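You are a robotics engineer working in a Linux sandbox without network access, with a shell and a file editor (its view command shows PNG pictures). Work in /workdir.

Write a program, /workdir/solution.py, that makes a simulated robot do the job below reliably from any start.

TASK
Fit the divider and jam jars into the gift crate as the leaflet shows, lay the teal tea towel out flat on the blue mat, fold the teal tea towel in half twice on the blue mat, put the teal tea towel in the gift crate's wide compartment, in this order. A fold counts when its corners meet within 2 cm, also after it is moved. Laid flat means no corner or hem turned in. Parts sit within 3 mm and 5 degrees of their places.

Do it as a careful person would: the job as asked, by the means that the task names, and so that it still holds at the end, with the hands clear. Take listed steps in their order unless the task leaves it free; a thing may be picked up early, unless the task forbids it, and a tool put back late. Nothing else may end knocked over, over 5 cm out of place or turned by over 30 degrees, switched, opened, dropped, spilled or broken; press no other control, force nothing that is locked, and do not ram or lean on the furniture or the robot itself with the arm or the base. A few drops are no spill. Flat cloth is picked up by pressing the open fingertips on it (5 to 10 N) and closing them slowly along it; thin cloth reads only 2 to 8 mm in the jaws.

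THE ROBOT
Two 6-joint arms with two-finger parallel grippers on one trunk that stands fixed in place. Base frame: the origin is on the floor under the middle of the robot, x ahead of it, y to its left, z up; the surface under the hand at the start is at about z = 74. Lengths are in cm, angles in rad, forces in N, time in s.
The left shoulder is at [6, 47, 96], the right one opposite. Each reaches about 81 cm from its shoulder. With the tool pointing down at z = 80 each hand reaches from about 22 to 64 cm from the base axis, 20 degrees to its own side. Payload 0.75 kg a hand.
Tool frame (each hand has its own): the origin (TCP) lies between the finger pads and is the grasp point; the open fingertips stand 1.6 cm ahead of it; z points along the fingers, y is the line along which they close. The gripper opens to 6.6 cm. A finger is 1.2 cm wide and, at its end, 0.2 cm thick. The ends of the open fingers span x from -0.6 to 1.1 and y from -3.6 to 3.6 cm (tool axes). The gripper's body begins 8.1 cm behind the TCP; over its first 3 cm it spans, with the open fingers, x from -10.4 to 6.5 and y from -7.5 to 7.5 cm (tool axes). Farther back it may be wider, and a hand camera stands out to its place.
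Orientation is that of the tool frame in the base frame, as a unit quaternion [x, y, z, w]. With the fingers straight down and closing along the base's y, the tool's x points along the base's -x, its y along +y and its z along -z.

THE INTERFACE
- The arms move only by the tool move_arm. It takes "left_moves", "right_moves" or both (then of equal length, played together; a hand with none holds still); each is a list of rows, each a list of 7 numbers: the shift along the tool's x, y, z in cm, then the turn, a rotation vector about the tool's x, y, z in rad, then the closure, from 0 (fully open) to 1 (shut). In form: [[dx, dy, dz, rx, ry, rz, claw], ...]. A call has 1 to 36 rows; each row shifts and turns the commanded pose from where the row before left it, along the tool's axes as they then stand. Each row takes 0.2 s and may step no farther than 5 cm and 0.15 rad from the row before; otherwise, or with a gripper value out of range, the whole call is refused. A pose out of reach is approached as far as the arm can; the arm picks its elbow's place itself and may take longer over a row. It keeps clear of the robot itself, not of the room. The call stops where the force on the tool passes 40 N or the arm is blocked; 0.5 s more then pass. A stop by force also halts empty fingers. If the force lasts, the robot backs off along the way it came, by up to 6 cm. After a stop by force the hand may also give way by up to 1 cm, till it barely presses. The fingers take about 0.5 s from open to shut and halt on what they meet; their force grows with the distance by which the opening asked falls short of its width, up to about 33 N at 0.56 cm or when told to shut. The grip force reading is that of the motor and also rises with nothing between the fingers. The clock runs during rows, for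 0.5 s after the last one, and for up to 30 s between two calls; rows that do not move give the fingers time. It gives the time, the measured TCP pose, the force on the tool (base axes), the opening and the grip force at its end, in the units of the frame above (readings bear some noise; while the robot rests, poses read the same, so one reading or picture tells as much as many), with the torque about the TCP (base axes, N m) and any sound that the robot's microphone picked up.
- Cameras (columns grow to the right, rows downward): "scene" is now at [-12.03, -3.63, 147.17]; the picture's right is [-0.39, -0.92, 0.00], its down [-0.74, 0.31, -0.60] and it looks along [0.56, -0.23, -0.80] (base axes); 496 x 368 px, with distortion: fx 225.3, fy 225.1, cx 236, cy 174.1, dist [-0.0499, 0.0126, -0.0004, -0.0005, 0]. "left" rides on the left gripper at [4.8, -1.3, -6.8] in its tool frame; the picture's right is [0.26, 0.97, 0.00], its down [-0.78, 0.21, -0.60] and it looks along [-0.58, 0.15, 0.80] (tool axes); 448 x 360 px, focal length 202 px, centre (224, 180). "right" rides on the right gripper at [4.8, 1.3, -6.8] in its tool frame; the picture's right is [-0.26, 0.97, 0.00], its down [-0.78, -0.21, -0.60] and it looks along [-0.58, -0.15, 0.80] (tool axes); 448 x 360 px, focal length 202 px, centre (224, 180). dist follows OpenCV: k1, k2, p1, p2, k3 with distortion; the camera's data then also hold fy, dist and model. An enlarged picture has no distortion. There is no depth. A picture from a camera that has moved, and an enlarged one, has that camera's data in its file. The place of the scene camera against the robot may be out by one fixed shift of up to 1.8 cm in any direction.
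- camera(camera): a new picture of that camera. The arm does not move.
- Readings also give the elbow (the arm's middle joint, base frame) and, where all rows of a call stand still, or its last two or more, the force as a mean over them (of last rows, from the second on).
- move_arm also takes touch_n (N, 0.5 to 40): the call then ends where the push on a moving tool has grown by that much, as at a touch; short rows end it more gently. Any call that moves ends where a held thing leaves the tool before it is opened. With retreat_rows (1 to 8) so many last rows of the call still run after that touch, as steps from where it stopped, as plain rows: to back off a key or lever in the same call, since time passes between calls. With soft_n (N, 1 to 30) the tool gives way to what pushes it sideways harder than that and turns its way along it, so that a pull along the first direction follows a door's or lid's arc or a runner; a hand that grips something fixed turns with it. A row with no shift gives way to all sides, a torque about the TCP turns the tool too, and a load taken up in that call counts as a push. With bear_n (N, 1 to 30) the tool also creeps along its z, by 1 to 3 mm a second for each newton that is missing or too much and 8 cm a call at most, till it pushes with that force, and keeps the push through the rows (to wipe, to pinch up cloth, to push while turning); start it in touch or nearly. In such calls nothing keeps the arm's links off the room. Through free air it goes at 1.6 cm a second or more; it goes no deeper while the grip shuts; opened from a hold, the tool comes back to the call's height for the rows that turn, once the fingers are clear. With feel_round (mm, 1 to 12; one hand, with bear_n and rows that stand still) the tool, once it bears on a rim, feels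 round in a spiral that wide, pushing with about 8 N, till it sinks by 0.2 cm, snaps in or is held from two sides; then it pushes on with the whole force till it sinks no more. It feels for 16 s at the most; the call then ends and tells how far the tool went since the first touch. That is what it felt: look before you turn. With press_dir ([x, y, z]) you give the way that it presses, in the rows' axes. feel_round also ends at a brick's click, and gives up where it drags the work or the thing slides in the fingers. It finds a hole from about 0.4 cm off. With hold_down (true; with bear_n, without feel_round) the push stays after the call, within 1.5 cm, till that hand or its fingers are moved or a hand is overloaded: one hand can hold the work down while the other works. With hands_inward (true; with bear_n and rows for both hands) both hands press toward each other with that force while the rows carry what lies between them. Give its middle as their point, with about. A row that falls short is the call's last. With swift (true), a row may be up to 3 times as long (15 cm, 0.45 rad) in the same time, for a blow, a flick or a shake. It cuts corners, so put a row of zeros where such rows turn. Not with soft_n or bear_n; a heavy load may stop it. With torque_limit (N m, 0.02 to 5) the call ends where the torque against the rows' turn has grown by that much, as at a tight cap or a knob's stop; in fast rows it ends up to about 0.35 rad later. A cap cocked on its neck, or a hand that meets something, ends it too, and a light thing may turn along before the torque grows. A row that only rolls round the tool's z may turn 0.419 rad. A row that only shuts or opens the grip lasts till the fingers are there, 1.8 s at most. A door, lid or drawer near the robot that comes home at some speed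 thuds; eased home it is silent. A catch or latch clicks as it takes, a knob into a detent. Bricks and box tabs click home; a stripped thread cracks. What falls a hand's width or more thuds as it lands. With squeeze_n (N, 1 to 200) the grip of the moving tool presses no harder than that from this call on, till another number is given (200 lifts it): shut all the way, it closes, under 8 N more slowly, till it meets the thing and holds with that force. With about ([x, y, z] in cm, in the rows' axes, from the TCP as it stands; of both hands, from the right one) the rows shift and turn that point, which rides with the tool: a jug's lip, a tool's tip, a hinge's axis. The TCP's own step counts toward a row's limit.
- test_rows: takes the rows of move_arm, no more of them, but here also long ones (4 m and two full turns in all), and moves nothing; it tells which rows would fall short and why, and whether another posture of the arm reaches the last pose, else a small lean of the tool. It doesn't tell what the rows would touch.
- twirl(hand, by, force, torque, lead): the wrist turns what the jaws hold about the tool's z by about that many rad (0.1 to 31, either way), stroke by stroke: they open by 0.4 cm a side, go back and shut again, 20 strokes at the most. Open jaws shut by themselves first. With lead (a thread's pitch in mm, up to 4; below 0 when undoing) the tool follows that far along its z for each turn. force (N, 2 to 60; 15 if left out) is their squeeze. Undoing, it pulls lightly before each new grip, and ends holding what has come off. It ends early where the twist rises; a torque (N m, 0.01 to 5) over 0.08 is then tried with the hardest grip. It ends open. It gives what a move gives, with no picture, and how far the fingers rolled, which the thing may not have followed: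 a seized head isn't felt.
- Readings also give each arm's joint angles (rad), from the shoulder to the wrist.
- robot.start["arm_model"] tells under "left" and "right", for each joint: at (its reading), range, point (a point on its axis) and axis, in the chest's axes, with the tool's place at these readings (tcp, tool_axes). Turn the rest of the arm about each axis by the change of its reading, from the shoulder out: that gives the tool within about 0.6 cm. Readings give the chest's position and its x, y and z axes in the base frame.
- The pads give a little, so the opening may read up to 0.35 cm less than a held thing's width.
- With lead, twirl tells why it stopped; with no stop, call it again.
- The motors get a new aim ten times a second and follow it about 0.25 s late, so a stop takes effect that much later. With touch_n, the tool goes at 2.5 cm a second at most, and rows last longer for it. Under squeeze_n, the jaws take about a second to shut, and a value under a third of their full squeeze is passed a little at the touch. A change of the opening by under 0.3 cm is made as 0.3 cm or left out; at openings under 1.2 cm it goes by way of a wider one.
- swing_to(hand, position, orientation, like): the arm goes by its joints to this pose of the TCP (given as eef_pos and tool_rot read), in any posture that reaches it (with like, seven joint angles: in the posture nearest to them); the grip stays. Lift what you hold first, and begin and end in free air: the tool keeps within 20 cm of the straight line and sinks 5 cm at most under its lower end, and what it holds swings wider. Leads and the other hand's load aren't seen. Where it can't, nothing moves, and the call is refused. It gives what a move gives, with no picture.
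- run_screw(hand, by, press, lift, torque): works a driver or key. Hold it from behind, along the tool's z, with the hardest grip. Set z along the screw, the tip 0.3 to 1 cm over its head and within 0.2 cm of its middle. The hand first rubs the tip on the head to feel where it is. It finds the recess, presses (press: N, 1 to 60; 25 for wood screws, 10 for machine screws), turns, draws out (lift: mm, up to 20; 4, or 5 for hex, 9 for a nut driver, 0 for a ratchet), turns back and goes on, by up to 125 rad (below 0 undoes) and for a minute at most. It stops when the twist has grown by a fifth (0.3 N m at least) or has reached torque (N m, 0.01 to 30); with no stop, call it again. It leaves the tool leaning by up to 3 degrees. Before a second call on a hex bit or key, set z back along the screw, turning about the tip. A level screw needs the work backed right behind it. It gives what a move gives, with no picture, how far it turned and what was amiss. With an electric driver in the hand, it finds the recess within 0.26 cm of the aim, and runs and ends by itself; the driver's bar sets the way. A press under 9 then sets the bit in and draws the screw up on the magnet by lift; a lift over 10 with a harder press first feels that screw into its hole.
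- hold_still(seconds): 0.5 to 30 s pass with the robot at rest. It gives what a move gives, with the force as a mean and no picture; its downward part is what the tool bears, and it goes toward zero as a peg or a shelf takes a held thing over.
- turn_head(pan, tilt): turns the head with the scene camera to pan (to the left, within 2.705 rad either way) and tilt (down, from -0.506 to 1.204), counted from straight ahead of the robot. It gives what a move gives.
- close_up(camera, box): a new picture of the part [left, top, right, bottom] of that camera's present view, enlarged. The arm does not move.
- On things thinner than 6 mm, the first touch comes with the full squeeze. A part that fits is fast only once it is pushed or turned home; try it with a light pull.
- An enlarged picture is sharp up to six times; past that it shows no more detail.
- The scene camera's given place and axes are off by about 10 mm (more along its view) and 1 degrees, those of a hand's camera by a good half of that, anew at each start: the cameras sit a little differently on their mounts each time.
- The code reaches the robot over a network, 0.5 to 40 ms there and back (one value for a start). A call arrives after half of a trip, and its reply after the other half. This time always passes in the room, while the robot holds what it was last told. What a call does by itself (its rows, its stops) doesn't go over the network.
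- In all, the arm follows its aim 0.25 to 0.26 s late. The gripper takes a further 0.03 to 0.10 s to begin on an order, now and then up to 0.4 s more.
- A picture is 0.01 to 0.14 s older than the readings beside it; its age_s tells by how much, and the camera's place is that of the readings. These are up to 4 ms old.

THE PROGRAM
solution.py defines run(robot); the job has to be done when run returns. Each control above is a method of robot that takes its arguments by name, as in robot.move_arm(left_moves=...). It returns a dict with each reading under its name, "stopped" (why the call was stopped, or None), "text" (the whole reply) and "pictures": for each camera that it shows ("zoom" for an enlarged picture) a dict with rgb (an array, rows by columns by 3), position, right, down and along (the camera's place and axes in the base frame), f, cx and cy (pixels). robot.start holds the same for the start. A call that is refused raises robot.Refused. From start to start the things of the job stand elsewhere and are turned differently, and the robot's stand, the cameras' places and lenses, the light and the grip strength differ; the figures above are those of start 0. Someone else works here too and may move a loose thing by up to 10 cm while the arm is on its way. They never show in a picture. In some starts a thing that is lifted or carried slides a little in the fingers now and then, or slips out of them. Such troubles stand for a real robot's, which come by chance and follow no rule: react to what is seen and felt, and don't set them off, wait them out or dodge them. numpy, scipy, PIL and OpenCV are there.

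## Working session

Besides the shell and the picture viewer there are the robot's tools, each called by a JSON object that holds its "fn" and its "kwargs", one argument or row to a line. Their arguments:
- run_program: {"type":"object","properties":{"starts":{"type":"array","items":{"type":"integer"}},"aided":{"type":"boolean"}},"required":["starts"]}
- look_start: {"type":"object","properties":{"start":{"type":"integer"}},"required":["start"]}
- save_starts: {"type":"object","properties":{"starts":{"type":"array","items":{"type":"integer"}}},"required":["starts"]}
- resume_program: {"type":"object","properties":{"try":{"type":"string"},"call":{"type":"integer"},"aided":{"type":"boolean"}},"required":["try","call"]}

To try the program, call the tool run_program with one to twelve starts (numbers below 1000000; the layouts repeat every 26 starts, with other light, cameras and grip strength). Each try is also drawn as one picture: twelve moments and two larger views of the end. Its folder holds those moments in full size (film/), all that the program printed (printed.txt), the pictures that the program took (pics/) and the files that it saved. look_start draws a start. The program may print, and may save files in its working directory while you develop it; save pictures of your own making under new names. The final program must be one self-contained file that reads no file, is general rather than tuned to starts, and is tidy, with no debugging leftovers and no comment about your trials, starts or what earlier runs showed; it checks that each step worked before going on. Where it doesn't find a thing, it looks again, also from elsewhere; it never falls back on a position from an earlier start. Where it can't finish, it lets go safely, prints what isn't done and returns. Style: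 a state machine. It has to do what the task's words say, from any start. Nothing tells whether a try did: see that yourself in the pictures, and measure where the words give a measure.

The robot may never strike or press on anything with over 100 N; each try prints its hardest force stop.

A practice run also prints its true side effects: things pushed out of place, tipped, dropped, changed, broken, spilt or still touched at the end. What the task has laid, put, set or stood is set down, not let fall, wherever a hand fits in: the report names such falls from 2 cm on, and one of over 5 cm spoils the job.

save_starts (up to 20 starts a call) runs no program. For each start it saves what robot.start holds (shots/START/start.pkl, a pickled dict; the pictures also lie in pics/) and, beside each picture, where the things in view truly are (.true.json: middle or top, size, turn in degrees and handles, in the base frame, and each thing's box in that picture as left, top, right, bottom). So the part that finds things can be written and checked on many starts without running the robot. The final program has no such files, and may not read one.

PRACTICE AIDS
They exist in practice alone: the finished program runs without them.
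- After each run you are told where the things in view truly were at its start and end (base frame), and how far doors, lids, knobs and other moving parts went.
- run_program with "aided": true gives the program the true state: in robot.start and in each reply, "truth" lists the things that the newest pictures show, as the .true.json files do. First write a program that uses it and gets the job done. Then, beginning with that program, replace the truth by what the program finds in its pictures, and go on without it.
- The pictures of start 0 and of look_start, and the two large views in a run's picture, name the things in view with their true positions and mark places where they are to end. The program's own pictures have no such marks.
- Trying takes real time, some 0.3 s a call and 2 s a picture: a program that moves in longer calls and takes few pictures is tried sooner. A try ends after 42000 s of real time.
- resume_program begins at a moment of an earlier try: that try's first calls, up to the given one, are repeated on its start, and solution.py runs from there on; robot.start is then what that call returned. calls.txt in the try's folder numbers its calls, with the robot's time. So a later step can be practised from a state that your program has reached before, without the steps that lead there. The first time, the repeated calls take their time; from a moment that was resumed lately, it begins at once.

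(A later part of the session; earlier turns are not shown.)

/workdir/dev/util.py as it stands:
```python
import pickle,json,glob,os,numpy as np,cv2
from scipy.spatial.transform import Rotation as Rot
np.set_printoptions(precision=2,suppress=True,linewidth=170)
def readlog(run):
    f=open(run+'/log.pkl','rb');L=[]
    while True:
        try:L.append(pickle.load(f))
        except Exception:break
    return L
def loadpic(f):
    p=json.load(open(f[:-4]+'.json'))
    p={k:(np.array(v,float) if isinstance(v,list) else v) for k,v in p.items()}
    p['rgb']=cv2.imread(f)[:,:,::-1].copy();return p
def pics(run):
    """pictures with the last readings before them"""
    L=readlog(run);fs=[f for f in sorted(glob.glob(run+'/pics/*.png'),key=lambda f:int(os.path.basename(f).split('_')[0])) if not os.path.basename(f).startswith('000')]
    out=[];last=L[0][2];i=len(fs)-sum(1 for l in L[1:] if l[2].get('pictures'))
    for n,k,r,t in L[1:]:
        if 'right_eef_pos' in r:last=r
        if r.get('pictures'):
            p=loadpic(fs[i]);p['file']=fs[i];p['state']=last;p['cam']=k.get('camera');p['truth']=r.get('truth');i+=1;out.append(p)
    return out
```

```bash
cd /workdir && cat src/50_packer.py dev/e51.py dev/logwrap.py dev/mk.sh dev/rp.py
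```

```text
# ---------------------------------------------------------------- divider and jars

GRIP_DEPTH = 1.5
JAR_WIDTH, JAR_LIFT = 4.3, 8.0
DIVIDER_TILT = -0.15


def divider_pose(x, y, foot, tilt):
    """The divider's top face when the middle of its foot is at this height and this far from its place."""
    return Pose([SLOT_X + x, y, foot], rot_y(tilt)) @ Pose(DIVIDER[2] * UP)


class Packer(Rig):
    """Fits the parts into the crate with the right hand. Their poses (top faces) are kept in the crate's frame."""

    def __init__(self, robot):
        super().__init__(robot)
        self.plan = self.crate = self.divider = self.held = self.origin = None
        self.lids, self.divider_fitted = {}, False

    # -- looking

    def read_plan(self):
        self.park(self.right)
        for y in (-15, -40, 10, 35):
            self.plan = read_leaflet(self.survey(self.mat + [30, y], (5, 30), (TABLE_Z, TABLE_Z + 22)))
            if self.plan:
                return
        raise Retry("the leaflet could not be read")

    def survey_crate(self):
        self.park(self.right)
        outline = crate_outline(self.survey((48, -20), (28, 55)))
        if outline is None:
            raise Retry("the crate is not in view")
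        middle, yaw = outline
        yaws = yaw + np.arange(4) * np.pi / 2
        if self.crate:
            yaws = yaws[np.abs(wrap(yaws - self.crate.yaw)) < np.pi / 4]
        view = self.survey(middle, (22, 22), (TABLE_Z, TABLE_Z + LID_TOP))
        crate = fit_crate(view, middle, np.add.outer(yaws, np.linspace(-0.06, 0.06, 5)).ravel(), 1.6, 0.35)
        if crate is None:
            raise Retry("the crate could not be made out")
        lids = find_lids(view, crate)
        divider = crate @ self.divider if self.divider_fitted else find_divider(view, crate)
        self.crate, self.divider = crate, divider and crate.inv() @ divider
        self.lids = {colour: crate.inv() @ lid for colour, lid in lids.items()}
        if not self.sight_crate(view):
            self.crate = None
            raise Retry("the crate could not be made out")
        self.lids = {colour: self.crate.inv() @ lid for colour, lid in lids.items()}

    def sight_crate(self, view):
        """Corrects the crate's pose from a picture; one from the hand makes it right for the arm's present posture."""
        for lid in self.lids.values():
            view.hide((self.crate @ lid)(JAR_BODY))
        if self.divider:
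            view.hide((self.crate @ self.divider)(DIVIDER_BODY))
        crate = fit_crate(view, self.crate.p[:2], self.crate.yaw + np.array([-0.015, 0, 0.015]), 0.8, 0.6)
        dbg('crate', '%.2f' % fit_crate.share, crate and crate.p - self.crate.p, keep=fit_crate.share < 0.7 and (view, self.crate))  # DBG
        self.crate = crate or self.crate
        return crate is not None

    def place_of(self, colour):
        return Pose(at(POCKETS[self.plan.index(colour)], LID_TOP))

    def loose_jars(self):
        """The jars that are not in their pockets, the one nearest to the rack first; those not seen come last."""
        loose = [c for c in self.plan if c not in self.lids or dist(self.lids[c].p, self.place_of(c).p) > 0.8]
        return sorted(loose, key=lambda c: self.lids[c].p[0] if c in self.lids else np.inf)

    # -- holding

    def grasp_for(self, places, turns):
        """The tool's pose against a part's top face that best reaches it at all these places; the fingers close
        across the crate, turned from that by one of `turns`."""
        options = []
        for yaw, lean in itertools.product(np.add.outer([-np.pi / 2, np.pi / 2], turns).ravel(), np.arange(-0.4, 0.41, 0.05)):
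            R = pointing_down(yaw, lean * along(yaw))
            grasp = Pose(-GRIP_DEPTH * UP - FINGERTIP * R[:, 2], R)
            margin = min(self.right.margin(self.crate @ place @ grasp) for place in places)
            options.append((min(margin, 0.25) - 0.5 * abs(lean) - 0.1 * abs(np.cos(yaw)) + 0.01 * margin, margin, grasp))
        _, margin, grasp = max(options, key=lambda option: option[0] - 10 * (option[1] < 0.02))
        if margin < 0.02:
            raise Retry("a part is out of reach")
        return grasp

    def approach(self, pose, opening):
        self.go(self.right, pose.raised(12), pose.raised(4), opening=opening)
        return self.look(self.right)

    def take(self, part, grasp, width):
        """Grips the part whose top face is at this pose."""
        arm = self.right
        stopped = self.go(arm, (part @ grasp).raised(1.2), step=1.2) or self.go(arm, part @ grasp, step=0.6)
        if not stopped:
            self.grip([arm], 0)
        dbg('take', arm.width, arm.pose.p - arm.goal.p, stopped)  # DBG
        if stopped or abs(arm.width - width) > 0.35:
            self.let_go(width + 1.2)
            raise Retry("the grip missed")
        self.held, self.origin = arm.pose.inv() @ part, self.crate.inv() @ part

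    @property
    def carried(self):
        """The held part's pose in the crate's frame."""
        return self.crate.inv() @ self.right.pose @ self.held

    def check_hold(self):
        if self.right.width < 0.5:
            dbg('SLIP', self.carried.p)  # DBG
            self.held = None
            raise Retry("a part slipped out of the fingers")

    def carry(self, *places, **options):
        """Takes the held part through these poses."""
        self.go(self.right, *(self.crate @ place @ self.held.inv() for place in places), **options)
        self.check_hold()

    def lift(self, top):
        self.carry(Pose(at(self.carried.p, top), self.carried.R), step=1.2)

    def sweep(self, place, way):
        """Slides the held part to this pose, pushing on along `way` for as long as friction holds it back."""
        for extra in (0.3, 0.6, 0.9, 1.2):
            self.carry(place.shifted(np.multiply(way, extra)), step=0.15, free=False)
            if (self.carried.p - place.p) @ way > -0.05:
                break
        dbg('sweep', extra, self.carried([0, 0, -4.8]) - [SLOT_X, 0, 0])  # DBG

    def seat(self, force, lowest):
        """Presses the held part down for as long as it sinks, or to about `lowest`; gives its top's height."""
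        for _ in range(8):
            before = self.carried.p[2]
            self.press(self.right, force, np.zeros((8, 3)), [0] * 8)
            self.check_hold()
            if self.carried.p[2] > before - 0.1 or self.carried.p[2] < lowest:
                break
        return self.carried.p[2]

    def ease_off(self, height):
        self.jump(self.right, self.right.pose.raised(height))

    def let_go(self, opening):
        self.grip([self.right], opening, count=3, wait=1)
        self.held = None
        self.ease_off(0.8)
        self.go(self.right, self.right.pose.raised(6), step=1.5)

    def put_back(self):
        """Sets the held part down where it was taken from; the divider goes in askew, to clear the walls."""
        place = self.origin.nudged([0, 0, 0.2 * (self.right.width < 2), 0, 0, 0])
        self.lift(place.p[2] + JAR_LIFT)
        self.carry(place.raised(JAR_LIFT), place.raised(1), step=1.5)
        self.seat(4, place.p[2] - 0.2)
        self.let_go(self.right.width + 1.2)

    # -- the divider

    def insert_divider(self, side):
        """Lands the divider on the nearer posts, slides one end to its wall so that the other clears the rim,
        and sweeps the low edge across until it catches in both slots."""
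        self.lift(DIVIDER_TOP + 6.4)
        self.carry(divider_pose(0.75, -0.15 * side, 6.5, DIVIDER_TILT), step=1.0)
        self.divider = self.carried
        self.sight_crate(self.look(self.right))
        self.carry(divider_pose(0.75, -0.15 * side, 4.7, DIVIDER_TILT), step=0.4)
        posts = self.seat(5, DIVIDER_TOP + 2) - DIVIDER[2]
        dbg('landed', self.carried([0, 0, -4.8]) - [SLOT_X, 0, 0])  # DBG
        self.ease_off(0.2)
        self.sweep(divider_pose(0.7, 0.2 * side, posts - 0.4, DIVIDER_TILT), [0, side, 0])
        posts = min(posts, self.carried.p[2] - DIVIDER[2])
        self.carry(divider_pose(0.6, 0, posts - 0.4, DIVIDER_TILT), step=0.15, free=False)
        self.sweep(divider_pose(-0.25, 0, posts - 0.6, DIVIDER_TILT), [-1, 0, 0])
        self.carry(divider_pose(-0.4, 0, posts - 1.0, 0), divider_pose(-0.15, 0, posts - 1.4, 0), step=0.15, free=False)
        seated = self.seat(5, DIVIDER_TOP - 0.3) < DIVIDER_TOP + 0.7
        dbg('seated', seated, self.carried.p)  # DBG
        if not seated:
            self.ease_off(0.5)
        return seated

    def fit_divider(self):
        grasp = self.grasp_for([self.divider, divider_pose(0, 0, CRATE_FLOOR, 0), divider_pose(0, 0, 7, DIVIDER_TILT)], [0.0])
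        view = self.approach(self.crate @ self.divider @ grasp, 3.2)
        if not shows_divider(view, self.crate @ self.divider) or not self.sight_crate(view):
            raise Retry("the divider is not where it was")
        self.take(self.crate @ self.divider, grasp, DIVIDER[0] - 0.1)
        self.held = Pose(self.held.p * [1, 0, 1], grasp.R.T)
        if not any(self.insert_divider(side) for side in (1, -1) * 2):
            raise Retry("the divider does not go into its slots")
        self.let_go(2.6)

    # -- the jars

    def sight_jar(self, colour):
        """Looks where the jar sits in the fingers and where the crate is."""
        view = self.look(self.right)
        lid = fit_lid(view, colour, self.right.pose @ self.held, 0.6, 0.15)
        dbg('held', lid and (self.right.pose.inv() @ lid).p, '%.2f' % fit_lid.share, keep=lid is None and (view, self.crate))  # DBG
        if lid is None:
            raise Retry("the jar does not show in the fingers")
        self.held = self.right.pose.inv() @ lid
        view.hide(lid(JAR_BODY))
        return self.sight_crate(view)

    def insert_jar(self, colour, aim):
        """Lowers the jar onto its pocket and presses lightly; if it stays on the rim it is lifted again."""
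        self.carry(aim.raised(3.6), step=1.0)
        self.sight_jar(colour)
        self.carry(aim.raised(2.8), step=0.4)
        self.carry(aim.raised(1.7), step=0.3, free=False)
        dbg('over', self.carried([0, 0, -6.8]) - at(self.place_of(colour).p, 0.6))  # DBG
        seated = self.seat(3, LID_TOP) < LID_TOP + 0.6
        if not seated:
            self.ease_off(0.6)
            self.lift(LID_TOP + 4.4)
        dbg('jar', seated)  # DBG
        return seated

    def fit_jar(self, colour):
        place, lid = self.place_of(colour), self.lids.pop(colour)
        grasp = self.grasp_for([pose.raised(h) for pose in (lid, place) for h in (0, JAR_LIFT)], np.linspace(-0.6, 0.6, 5))
        lid = fit_lid(self.approach(self.crate @ lid @ grasp, 5.8), colour, self.crate @ lid, 0.9, 0.1)
        if lid is None:
            raise Retry(f"the {colour} jar is not where it was")
        self.take(lid, grasp, JAR_WIDTH)
        self.lift(LID_TOP + JAR_LIFT)
        self.carry(place.raised(JAR_LIFT), step=2.5)
        self.sight_jar(colour)
        offsets = [(0, 0), (0, 0), (0.14, 0), (-0.14, 0), (0, 0.14), (0, -0.14)]
        if not any(self.insert_jar(colour, place.shifted(at(offset, 0))) for offset in offsets):
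            raise Retry(f"the {colour} jar does not go into its pocket")
        self.lids[colour] = place
        self.let_go(5.3)
def run(robot):
    r=_Log(robot); g=Packer(r); g.park(opening=6.6); g.aim_head(-0.05)
    for a in g.arms: g.calibrate(a); g.park(a)
    g.recentre(); g.read_plan(); dbg(g.plan)
    for k in range(8):
        try:
            g.survey_crate(); dbg('SURVEY',r.n,g.divider and (g.divider.p,g.divider.yaw),{c:l.p[:2] for c,l in g.lids.items()})
            if not g.divider_fitted:
                if not g.divider: print('no divider'); break
                g.divider_fitted=abs(g.divider.p[0]-SLOT_X)<.4 and abs(g.divider.yaw)<.03
            if not g.divider_fitted: g.fit_divider(); continue
            todo=g.loose_jars()
            if not todo: print('DONE',r.n); break
            if todo[0] not in g.lids: print('missing',todo); break
            for c in todo:
                if c in g.lids: dbg(c); g.fit_jar(c)
        except Retry as e:
            print('RETRY',r.n,e); dbg('RETRY',r.n,e)
            if g.held: g.put_back()


import pickle as _pk, time as _tm
np.set_printoptions(precision=2, suppress=True, linewidth=170)
class _Log:
    def __init__(s, robot):
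        s.r = robot; s.start = robot.start; s.Refused = robot.Refused; s.f = open('log.pkl', 'wb'); s.n = 0
        s.truth = robot.start.get('truth')
        _pk.dump(('start', {}, s.strip(robot.start), 0), s.f)
    def strip(s, r):
        r = dict(r); r['pictures'] = {c: {k: v for k, v in p.items() if k != 'rgb'} for c, p in r.get('pictures', {}).items()}; return r
    def __getattr__(s, name):
        def f(**k):
            t = _tm.time(); s.n += 1; r = getattr(s.r, name)(**k); s.truth = r.get('truth')
            _pk.dump((name, k, s.strip(r), _tm.time() - t), s.f); s.f.flush(); return r
        return f
    def thing(s, name):
        return next((t for t in s.truth or [] if name in t['name']), None)

def pack(v): return dict(rgb=v.rgb.astype(np.uint8),f=v.f,cx=v.centre[0],cy=v.centre[1],position=v.pose.p,right=v.pose.R[:,0],down=v.pose.R[:,1],along=v.pose.R[:,2],clear=v.clear>0)
_dbg=open('dbg.txt','w'); _keep=open('keep.pkl','wb')
def dbg(*a,keep=None):
    print(*a,file=_dbg,flush=True)
    if keep: _pk.dump((' '.join(map(str,a)),[pack(k) if isinstance(k,View) else (k.p,k.R) if isinstance(k,Pose) else k for k in keep]),_keep); _keep.flush()
#!/bin/bash
# mk.sh eN [extra files]
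cd /workdir; e=$1; shift; cat src/[0-8]*.py dev/logwrap.py "$@" dev/$e.py > solution.py
"""Offline helpers: load the sources, replay a logged run."""
import glob,os,pickle,json,sys,numpy as np,cv2
sys.path.insert(0,'/workdir/dev')
from util import readlog,loadpic
for _f in sorted(glob.glob('/workdir/src/[0-8]*.py')): exec(compile(open(_f).read(),_f,'exec'))
np.set_printoptions(precision=2,suppress=True,linewidth=170)
class End(Exception): pass
class Replay:
    class Refused(Exception): pass
    def __init__(s,run):
        s.L=readlog(run); s.start=s.L[0][2]; s.n=0
        fs=[f for f in sorted(glob.glob(run+'/pics/*.png'),key=lambda f:int(os.path.basename(f).split('_')[0])) if not os.path.basename(f).startswith('000')]
        ns=[n for n,l in enumerate(s.L) if n and l[2].get('pictures')]; s.files=dict(zip(ns,fs[len(fs)-len(ns):]))
    def __getattr__(s,name):
        def f(**k):
            s.n+=1
            if s.n>=len(s.L) or s.L[s.n][0]!=name: raise End(s.n,name)
            r=dict(s.L[s.n][2]); s.truth=r.get('truth')
            if r.get('pictures'): r['pictures']={c:dict(p,rgb=cv2.imread(s.files[s.n])[:,:,::-1].copy()) for c,p in r['pictures'].items()}
            return r
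        return f
def data(run):
    D=pickle.load(open(run+'/data.pkl','rb'))
    for k,v in D.items():
        if isinstance(v,dict) and 'rgb' in v: D[k]=View(v)
    D['hand']=[View(v) for v in D.get('hand',[])]
    return D
def sheet(ims,cols,scale=1.,out='/workdir/tmp/m.png'):
    ims=[np.clip(np.asarray(i,np.float32),0,255).astype(np.uint8) for i in ims]; ims=[np.dstack([i]*3) if i.ndim==2 else i for i in ims]
    ims=[cv2.resize(i,None,fx=scale,fy=scale,interpolation=cv2.INTER_AREA if scale<1 else cv2.INTER_CUBIC) for i in ims]
    h=max(i.shape[0] for i in ims)+2; w=max(i.shape[1] for i in ims)+2; M=np.zeros((-(-len(ims)//cols)*h,cols*w,3),np.uint8)
    for k,i in enumerate(ims): r,c=divmod(k,cols); M[r*h:r*h+i.shape[0],c*w:c*w+i.shape[1]]=i
    cv2.imwrite(out,M[:,:,::-1])
def dots(im,px,col=(255,0,0),r=1):
    im=np.ascontiguousarray(im,np.float32).copy()
    for u in np.reshape(px,(-1,2)): cv2.circle(im,tuple(np.clip(u,-999,9999).round().astype(int).tolist()),r,col,-1)
    return im

def dbg(*a,keep=None): print(*a)
def kept(run):
    f=open(run+'/keep.pkl','rb'); out=[]
    while 1:
        try: tag,items=pickle.load(f)
        except EOFError: return out
        def un(k):
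            if isinstance(k,dict) and 'rgb' in k: v=View(k); v.clear=k['clear'].astype(np.float32); return v
            return Pose(*k) if isinstance(k,tuple) and len(k)==2 and np.shape(k[1])==(3,3) else k
        out.append((tag,[un(k) for k in items]))
```

```bash
cd /workdir && for s in 2 3 4; do echo == $s; cat runs/091_start$s/dbg.txt | cut -c1-190; done
```

```text
== 2
cal 9 0.48
cal 9 0.53
['red', 'yellow', 'green', 'pink', 'purple']
crate 0.93 [ 0.  0. -0.]
SURVEY 47 (array([-2.58,  0.09,  5.46]), 0.00043383555958157664) {'red': array([9.13, 4.58]), 'yellow': array([2.7 , 8.89]), 'green': array([ 9.17, -4.41]), 'purple': array([2.54, 0.09]), 'p
crate 0.97 [ 0.13 -0.07 -0.2 ]
take 1.12 [ 0.1   0.06 -0.05] None
crate 0.93 [-0.07 -0.03  0.1 ]
landed [0.8  0.19 3.73]
sweep 0.6 [1.1  0.14 3.74]
sweep 0.6 [-0.11 -0.03  3.44]
seated True [-7.57 -0.11  5.26]
crate 0.92 [ 0.   -0.   -0.01]
SURVEY 73 (array([-7.59, -0.01,  5.46]), 0.0003561389983852349) {'red': array([9.12, 4.59]), 'yellow': array([2.68, 8.91]), 'green': array([ 9.17, -4.4 ]), 'purple': array([2.64, 0.1 ]), 'pi
purple
take 4.3 [-0.02  0.14 -0.13] None
held [-0.19 -0.01 -0.15] 1.00
crate 0.94 [0.05 0.06 0.03]
held [-0.12 -0.   -0.21] 1.00
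crate 0.92 [ 0.05 -0.06 -0.09]
over [ 0.15 -0.04  1.98]
jar False
held [-0.07 -0.   -0.25] 1.00
crate 0.94 [0.02 0.01 0.05]
over [-0.12  0.09  1.73]
jar True
pink
take 4.28 [-0.08 -0.01 -0.08] None
held [-0.12  0.01 -0.04] 0.94
crate 0.97 [-0.1  -0.02  0.02]
held [-0.08  0.02 -0.06] 0.90
crate 0.97 [ 0.11 -0.04 -0.02]
over [-0.12 -0.03  1.67]
jar True
yellow
take 4.28 [-0.05 -0.02 -0.14] None
SLIP [ 2.46  8.92 12.95]
RETRY 122 a part slipped out of the fingers
crate 0.95 [ 0.01 -0.01 -0.01]
SURVEY 125 (array([-7.59, -0.01,  5.46]), 0.0003561389983852115) {'red': array([9.13, 4.58]), 'yellow': array([2.52, 8.84]), 'green': array([ 9.18, -4.41]), 'purple': array([-11.42,  10.62])
yellow
take 4.3 [ 0.17 -0.02 -0.19] None
held [-0.04 -0.   -0.21] 0.94
crate 0.91 [ 0.06 -0.19 -0.  ]
held [ 0.04 -0.05 -0.24] 0.90
crate 0.82 [ 0.08  0.11 -0.09]
over [0.05 0.04 1.81]
jar False
held [ 0.14 -0.04 -0.33] 0.80
crate 0.72 [-0.   -0.04 -0.04]
over [-0.13 -0.1   2.1 ]
jar False
held [ 0.19  0.   -0.41] 0.86
crate 0.76 [ 0.04  0.12 -0.02]
over [0.1  0.15 2.03]
jar False
held [ 0.31  0.01 -0.49] 0.79
crate 0.72 [-0.04 -0.07  0.04]
over [-0.11  0.01  2.22]
jar False
held [ 0.36  0.03 -0.57] 0.89
crate 0.70 [0.   0.   0.01]
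over [-0.07  0.45  1.77]
jar True
red
take 4.28 [ 0.1  -0.1  -0.04] None
held [-0.36  0.07  0.08] 1.00
crate 0.64 [-0.19 -0.4   0.14]
held [-0.52  0.01  0.26] 1.00
crate 0.56 None
over [-0.02  0.12  1.73]
jar False
held [-0.56 -0.    0.3 ] 0.97
crate 0.54 None
over [0.01 0.12 1.77]
jar False
held [-0.59 -0.    0.32] 1.00
crate 0.53 None
over [0.59 0.92 2.24]
jar False
held [-0.06  0.05 -0.08] 1.00
crate 0.56 None
over [0.21 0.9  2.17]
jar False
held None 0.41
RETRY 211 the jar does not show in the fingers
crate 0.96 [ 0.02 -0.01 -0.01]
SURVEY 220 (array([-7.59, -0.01,  5.46]), 0.0003561389983852103) {'red': array([8.28, 2.2 ]), 'yellow': array([-11.4 ,  -5.27]), 'green': array([ 9.18, -4.41]), 'purple': array([-11.4 ,  10.
red
take 4.35 [-0.07 -0.09 -0.01] None
held [ 0.02 -0.06 -0.01] 1.00
crate 1.00 [-0.01 -0.11 -0.02]
held [ 0.09 -0.05 -0.07] 1.00
crate 0.61 [ 0.09  0.05 -0.06]
over [0.   0.09 1.67]
jar True
green
take 4.3 [ 0.08  0.02 -0.04] None
SLIP [ 9.23 -4.57 14.6 ]
RETRY 243 a part slipped out of the fingers
crate 0.98 [ 0.02 -0.01 -0.02]
SURVEY 246 (array([-7.59, -0.01,  5.46]), 0.0003561389983852052) {'red': array([-11.18, -10.46]), 'yellow': array([-11.4 ,  -5.27]), 'green': array([ 9.04, -4.41]), 'purple': array([-11.4 , 
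green
take 4.28 [ 0.36 -0.04  0.16] None
held [0.03 0.03 0.15] 1.00
crate 0.51 None
held [0.04 0.02 0.15] 1.00
crate 0.46 None
over [-0.39 -0.01  1.93]
jar False
held [0.06 0.04 0.11] 1.00
crate 0.23 None
over [-0.11 -0.01  1.94]
jar False
held [0.08 0.03 0.1 ] 1.00
crate 0.27 None
over [ 0.09 -0.01  1.94]
jar False
held [0.09 0.02 0.09] 0.97
crate 0.25 None
over [-0.15 -0.02  1.97]
jar False
held [0.08 0.02 0.1 ] 0.97
crate 0.23 None
over [0.02 0.26 1.96]
jar False
held [0.13 0.04 0.05] 1.00
crate 0.25 None
over [ 0.05 -0.27  2.  ]
jar False
RETRY 296 the green jar does not go into its pocket
crate 0.98 [ 0.02 -0.01 -0.02]
SURVEY 306 (array([-7.59, -0.01,  5.46]), 0.0003561389983851938) {'red': array([-11.22, -10.47]), 'yellow': array([-11.41,  -5.26]), 'green': array([ 8.59, -4.53]), 'purple': array([-11.41, 
green
take 4.3 [ 0.03  0.08 -0.12] None
held [-0.07  0.01 -0.18] 1.00
crate 0.53 None
held [ 0.01  0.01 -0.25] 1.00
crate 0.29 None
over [ 0.19 -0.04  1.89]
jar False
held [ 0.02  0.01 -0.26] 1.00
crate 0.38 None
over [0.1  0.05 1.72]
jar True
crate 1.00 [ 0.02 -0.01 -0.02]
SURVEY 334 (array([-7.59, -0.01,  5.46]), 0.0003561389983852165) {'red': array([-11.22, -10.46]), 'yellow': array([-11.4 ,  -5.26]), 'green': array([-11.37,  -0.01]), 'purple': array([-11.4 
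== 3
cal 9 0.3
cal 9 0.35
['red', 'yellow', 'green', 'pink', 'purple']
crate 0.97 [ 0.   -0.01 -0.01]
SURVEY 47 (array([-2.49,  0.07,  5.39]), -0.0005928177188993924) {'red': array([9.31, 4.57]), 'yellow': array([2.82, 8.81]), 'green': array([ 9.33, -4.43]), 'purple': array([2.93, 0.19]), 'p
crate 1.00 [ 0.28 -0.03  0.06]
take 1.12 [ 0.08 -0.01 -0.08] None
crate 0.97 [ 0.01 -0.01  0.06]
landed [ 0.6  -0.22  4.  ]
sweep 0.3 [0.53 0.18 3.85]
sweep 0.6 [-0.18  0.12  2.82]
seated True [-7.87  0.16  5.27]
crate 0.98 [-0. -0. -0.]
SURVEY 72 (array([-7.58,  0.15,  5.4 ]), 0.0010940294901945406) {'red': array([9.32, 4.58]), 'yellow': array([2.8, 8.8]), 'green': array([ 9.34, -4.43]), 'purple': array([3.1, 0.3]), 'pink':
yellow
take 4.3 [-0.03 -0.15 -0.07] None
held [-0.19 -0.04  0.1 ] 0.97
crate 0.91 [ 0.3  -0.04 -0.  ]
held [-0.17 -0.01  0.05] 1.00
crate 0.91 [0.   0.01 0.06]
over [ 0.08 -0.04  1.68]
jar True
pink
take 4.3 [-0.16 -0.05 -0.18] None
held [-0.01 -0.01 -0.3 ] 0.97
crate 0.99 [-0.01 -0.02  0.03]
held [-0.28 -0.02 -0.12] 1.00
crate 1.00 [ 0.01 -0.01  0.03]
over [0.09 0.01 1.74]
jar True
purple
take 4.3 [-0.03  0.1  -0.05] None
held [-0.17 -0.06 -0.12] 1.00
crate 0.96 [ 0.02 -0.02  0.04]
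held [-0.05 -0.05 -0.19] 1.00
crate 1.00 [ 0.02 -0.11 -0.29]
over [-0.   -0.01  1.72]
jar True
red
take 4.3 [-0.09  0.01 -0.23] None
held [-0.2  -0.03 -0.28] 1.00
crate 0.97 [-0.01  0.22  0.19]
held [-0.16 -0.02 -0.32] 1.00
crate 0.51 None
over [-0.09 -0.11  1.65]
jar True
green
take 4.3 [-0.   -0.17 -0.09] None
held [ 0.03 -0.02 -0.17] 0.93
crate 0.44 None
held [-0.03 -0.02 -0.13] 1.00
crate 0.36 None
over [ 0.08 -0.2   1.85]
jar False
held [-0.03 -0.01 -0.13] 1.00
crate 0.34 None
over [ 0.02 -0.03  1.79]
jar True
crate 0.89 [-0.01  0.    0.01]
SURVEY 168 (array([-7.58,  0.15,  5.4 ]), 0.0010940294901945697) {'red': array([-11.15, -10.59]), 'yellow': array([-11.  ,  -5.22]), 'green': array([-10.96,   0.1 ]), 'purple': array([-10.97
== 4
cal 9 0.5
cal 9 0.67
['red', 'yellow', 'green', 'pink', 'purple']
crate 0.96 [-0.  0.  0.]
SURVEY 47 (array([-2.54, -0.06,  5.43]), 0.0006000069483468855) {'red': array([9.2 , 4.45]), 'yellow': array([2.75, 8.75]), 'green': array([ 9.23, -4.53]), 'purple': array([ 2.79, -0.09]), '
crate 0.99 [ 0.01 -0.14 -0.27]
take 1.13 [ 0.04 -0.07  0.01] None
crate 0.96 [0.1  0.04 0.19]
landed [ 0.63 -0.02  3.71]
sweep 0.3 [0.7  0.21 3.36]
sweep 0.9 [-0.15 -0.09  2.44]
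seated True [-7.81 -0.21  4.55]
crate 0.95 [ 0.    0.01 -0.  ]
SURVEY 73 (array([-7.56, -0.15,  5.43]), -0.0004711799277843307) {'red': array([9.2 , 4.45]), 'yellow': array([2.77, 8.76]), 'green': array([ 9.24, -4.53]), 'purple': array([ 2.95, -0.08]), 
pink
take 4.33 [ 0.05  0.04 -0.1 ] None
held [-0.13  0.05 -0.18] 1.00
crate 0.93 [-0.1  -0.09 -0.09]
held [-0.4   0.    0.05] 0.97
crate 0.61 [ 0.1   0.02 -0.13]
over [-0.05 -0.04  1.81]
jar False
held [-0.42  0.01  0.07] 1.00
crate 0.65 [-0.04 -0.01 -0.  ]
over [0.08 0.04 1.77]
jar False
held [-0.37  0.01  0.04] 0.97
crate 0.65 [-0.05 -0.   -0.04]
over [0.12 0.04 1.81]
jar False
held [-0.3   0.03 -0.01] 0.97
crate 0.57 None
over [-0.08  0.13  1.79]
jar False
held [-0.22  0.03 -0.06] 0.94
crate 0.59 None
over [0.02 0.15 1.78]
jar False
held [-0.19  0.04 -0.07] 1.00
crate 0.48 None
over [-0.    0.06  1.72]
jar False
RETRY 123 the pink jar does not go into its pocket
crate 0.95 [-0.    0.01  0.  ]
SURVEY 133 (array([-7.56, -0.15,  5.43]), -0.0004711799277843079) {'red': array([9.2 , 4.45]), 'yellow': array([2.77, 8.76]), 'green': array([ 9.24, -4.52]), 'purple': array([ 2.95, -0.08]),
yellow
take 4.33 [ 0.07  0.   -0.08] None
SLIP [-9.86 -3.98 15.3 ]
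RETRY 141 a part slipped out of the fingers
crate 0.95 [ 0.  0. -0.]
SURVEY 144 (array([-7.56, -0.15,  5.43]), -0.0004711799277842793) {'red': array([9.2 , 4.45]), 'yellow': array([-1.21,  5.24]), 'green': array([ 9.24, -4.53]), 'purple': array([ 2.95, -0.09]
yellow
take 4.29 [-0.06 -0.07  0.02] None
held [-0.33  0.01  0.05] 0.94
crate 0.93 [-0.12  0.05 -0.14]
held [-0.47 -0.01  0.17] 0.97
crate 0.97 [ 0.21 -0.08 -0.1 ]
over [0.04 0.05 1.72]
jar False
held [-0.47  0.    0.17] 1.00
crate 0.96 [-0.    0.39  0.  ]
over [-0.01  0.02  1.79]
jar False
held [-0.38  0.01  0.11] 1.00
crate 0.99 [-0.02  0.02  0.  ]
over [0.11 0.06 1.75]
jar False
held [-0.36  0.01  0.1 ] 0.94
crate 0.98 [-0.09 -0.02 -0.16]
over [-0.25  0.24  1.93]
jar False
held [-0.29  0.02  0.06] 1.00
crate 0.98 [ 0.07 -0.01  0.09]
over [0.04 0.18 1.81]
jar False
held [-0.22  0.03  0.02] 1.00
crate 0.98 [-0.06  0.08 -0.02]
over [-0.17 -0.01  1.85]
jar False
RETRY 194 the yellow jar does not go into its pocket
crate 0.95 [-0.  0.  0.]
SURVEY 204 (array([-7.56, -0.15,  5.43]), -0.00047117992778425704) {'red': array([9.22, 4.45]), 'yellow': array([-1.14,  4.38]), 'green': array([ 9.26, -4.51]), 'purple': array([ 2.95, -0.1 
yellow
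take 4.29 [-0.08  0.07 -0.14] None
held [-0.45  0.01  0.02] 0.97
crate 0.97 [-0.11  0.06 -0.13]
held [-0.49  0.01  0.05] 1.00
crate 0.99 [ 0.2  -0.07 -0.15]
over [0.1  0.05 1.72]
jar True
purple
take 4.33 [ 0.05  0.01 -0.1 ] None
held [-0.24  0.03 -0.16] 1.00
crate 0.99 [-0.03  0.01  0.14]
held [-0.19  0.03 -0.19] 1.00
crate 0.88 [-0.06 -0.07 -0.  ]
over [0.06 0.08 1.74]
jar True
pink
take 4.33 [-0.01 -0.09 -0.05] None
held [-0.17  0.04 -0.12] 1.00
crate 0.91 [0.04 0.07 0.06]
held [-0.28  0.01  0.03] 1.00
crate 0.69 [-0.04 -0.08 -0.08]
over [0.08 0.1  1.66]
jar True
red
take 4.33 [-0.01 -0.05 -0.07] None
held [-0.32  0.04 -0.09] 1.00
crate 1.00 [0.03 0.07 0.08]
held [-0.12  0.04 -0.2 ] 0.87
crate 1.00 [ 0.08  0.01 -0.15]
over [-0.    0.02  1.65]
jar True
green
take 4.33 [-0.09 -0.11 -0.16] None
held [-0.13  0.04 -0.22] 1.00
crate 0.80 [-0.11  0.07  0.13]
held [-0.15  0.04 -0.21] 0.97
crate 0.70 [-0.   -0.14 -0.08]
over [0.05 0.05 1.72]
jar True
crate 1.00 [-0. -0. -0.]
SURVEY 292 (array([-7.56, -0.15,  5.43]), -0.0004711799277842298) {'red': array([-11.09, -10.6 ]), 'yellow': array([-11.08,  -5.38]), 'green': array([-11.09,   0.07]), 'purple': array([-11.1
```

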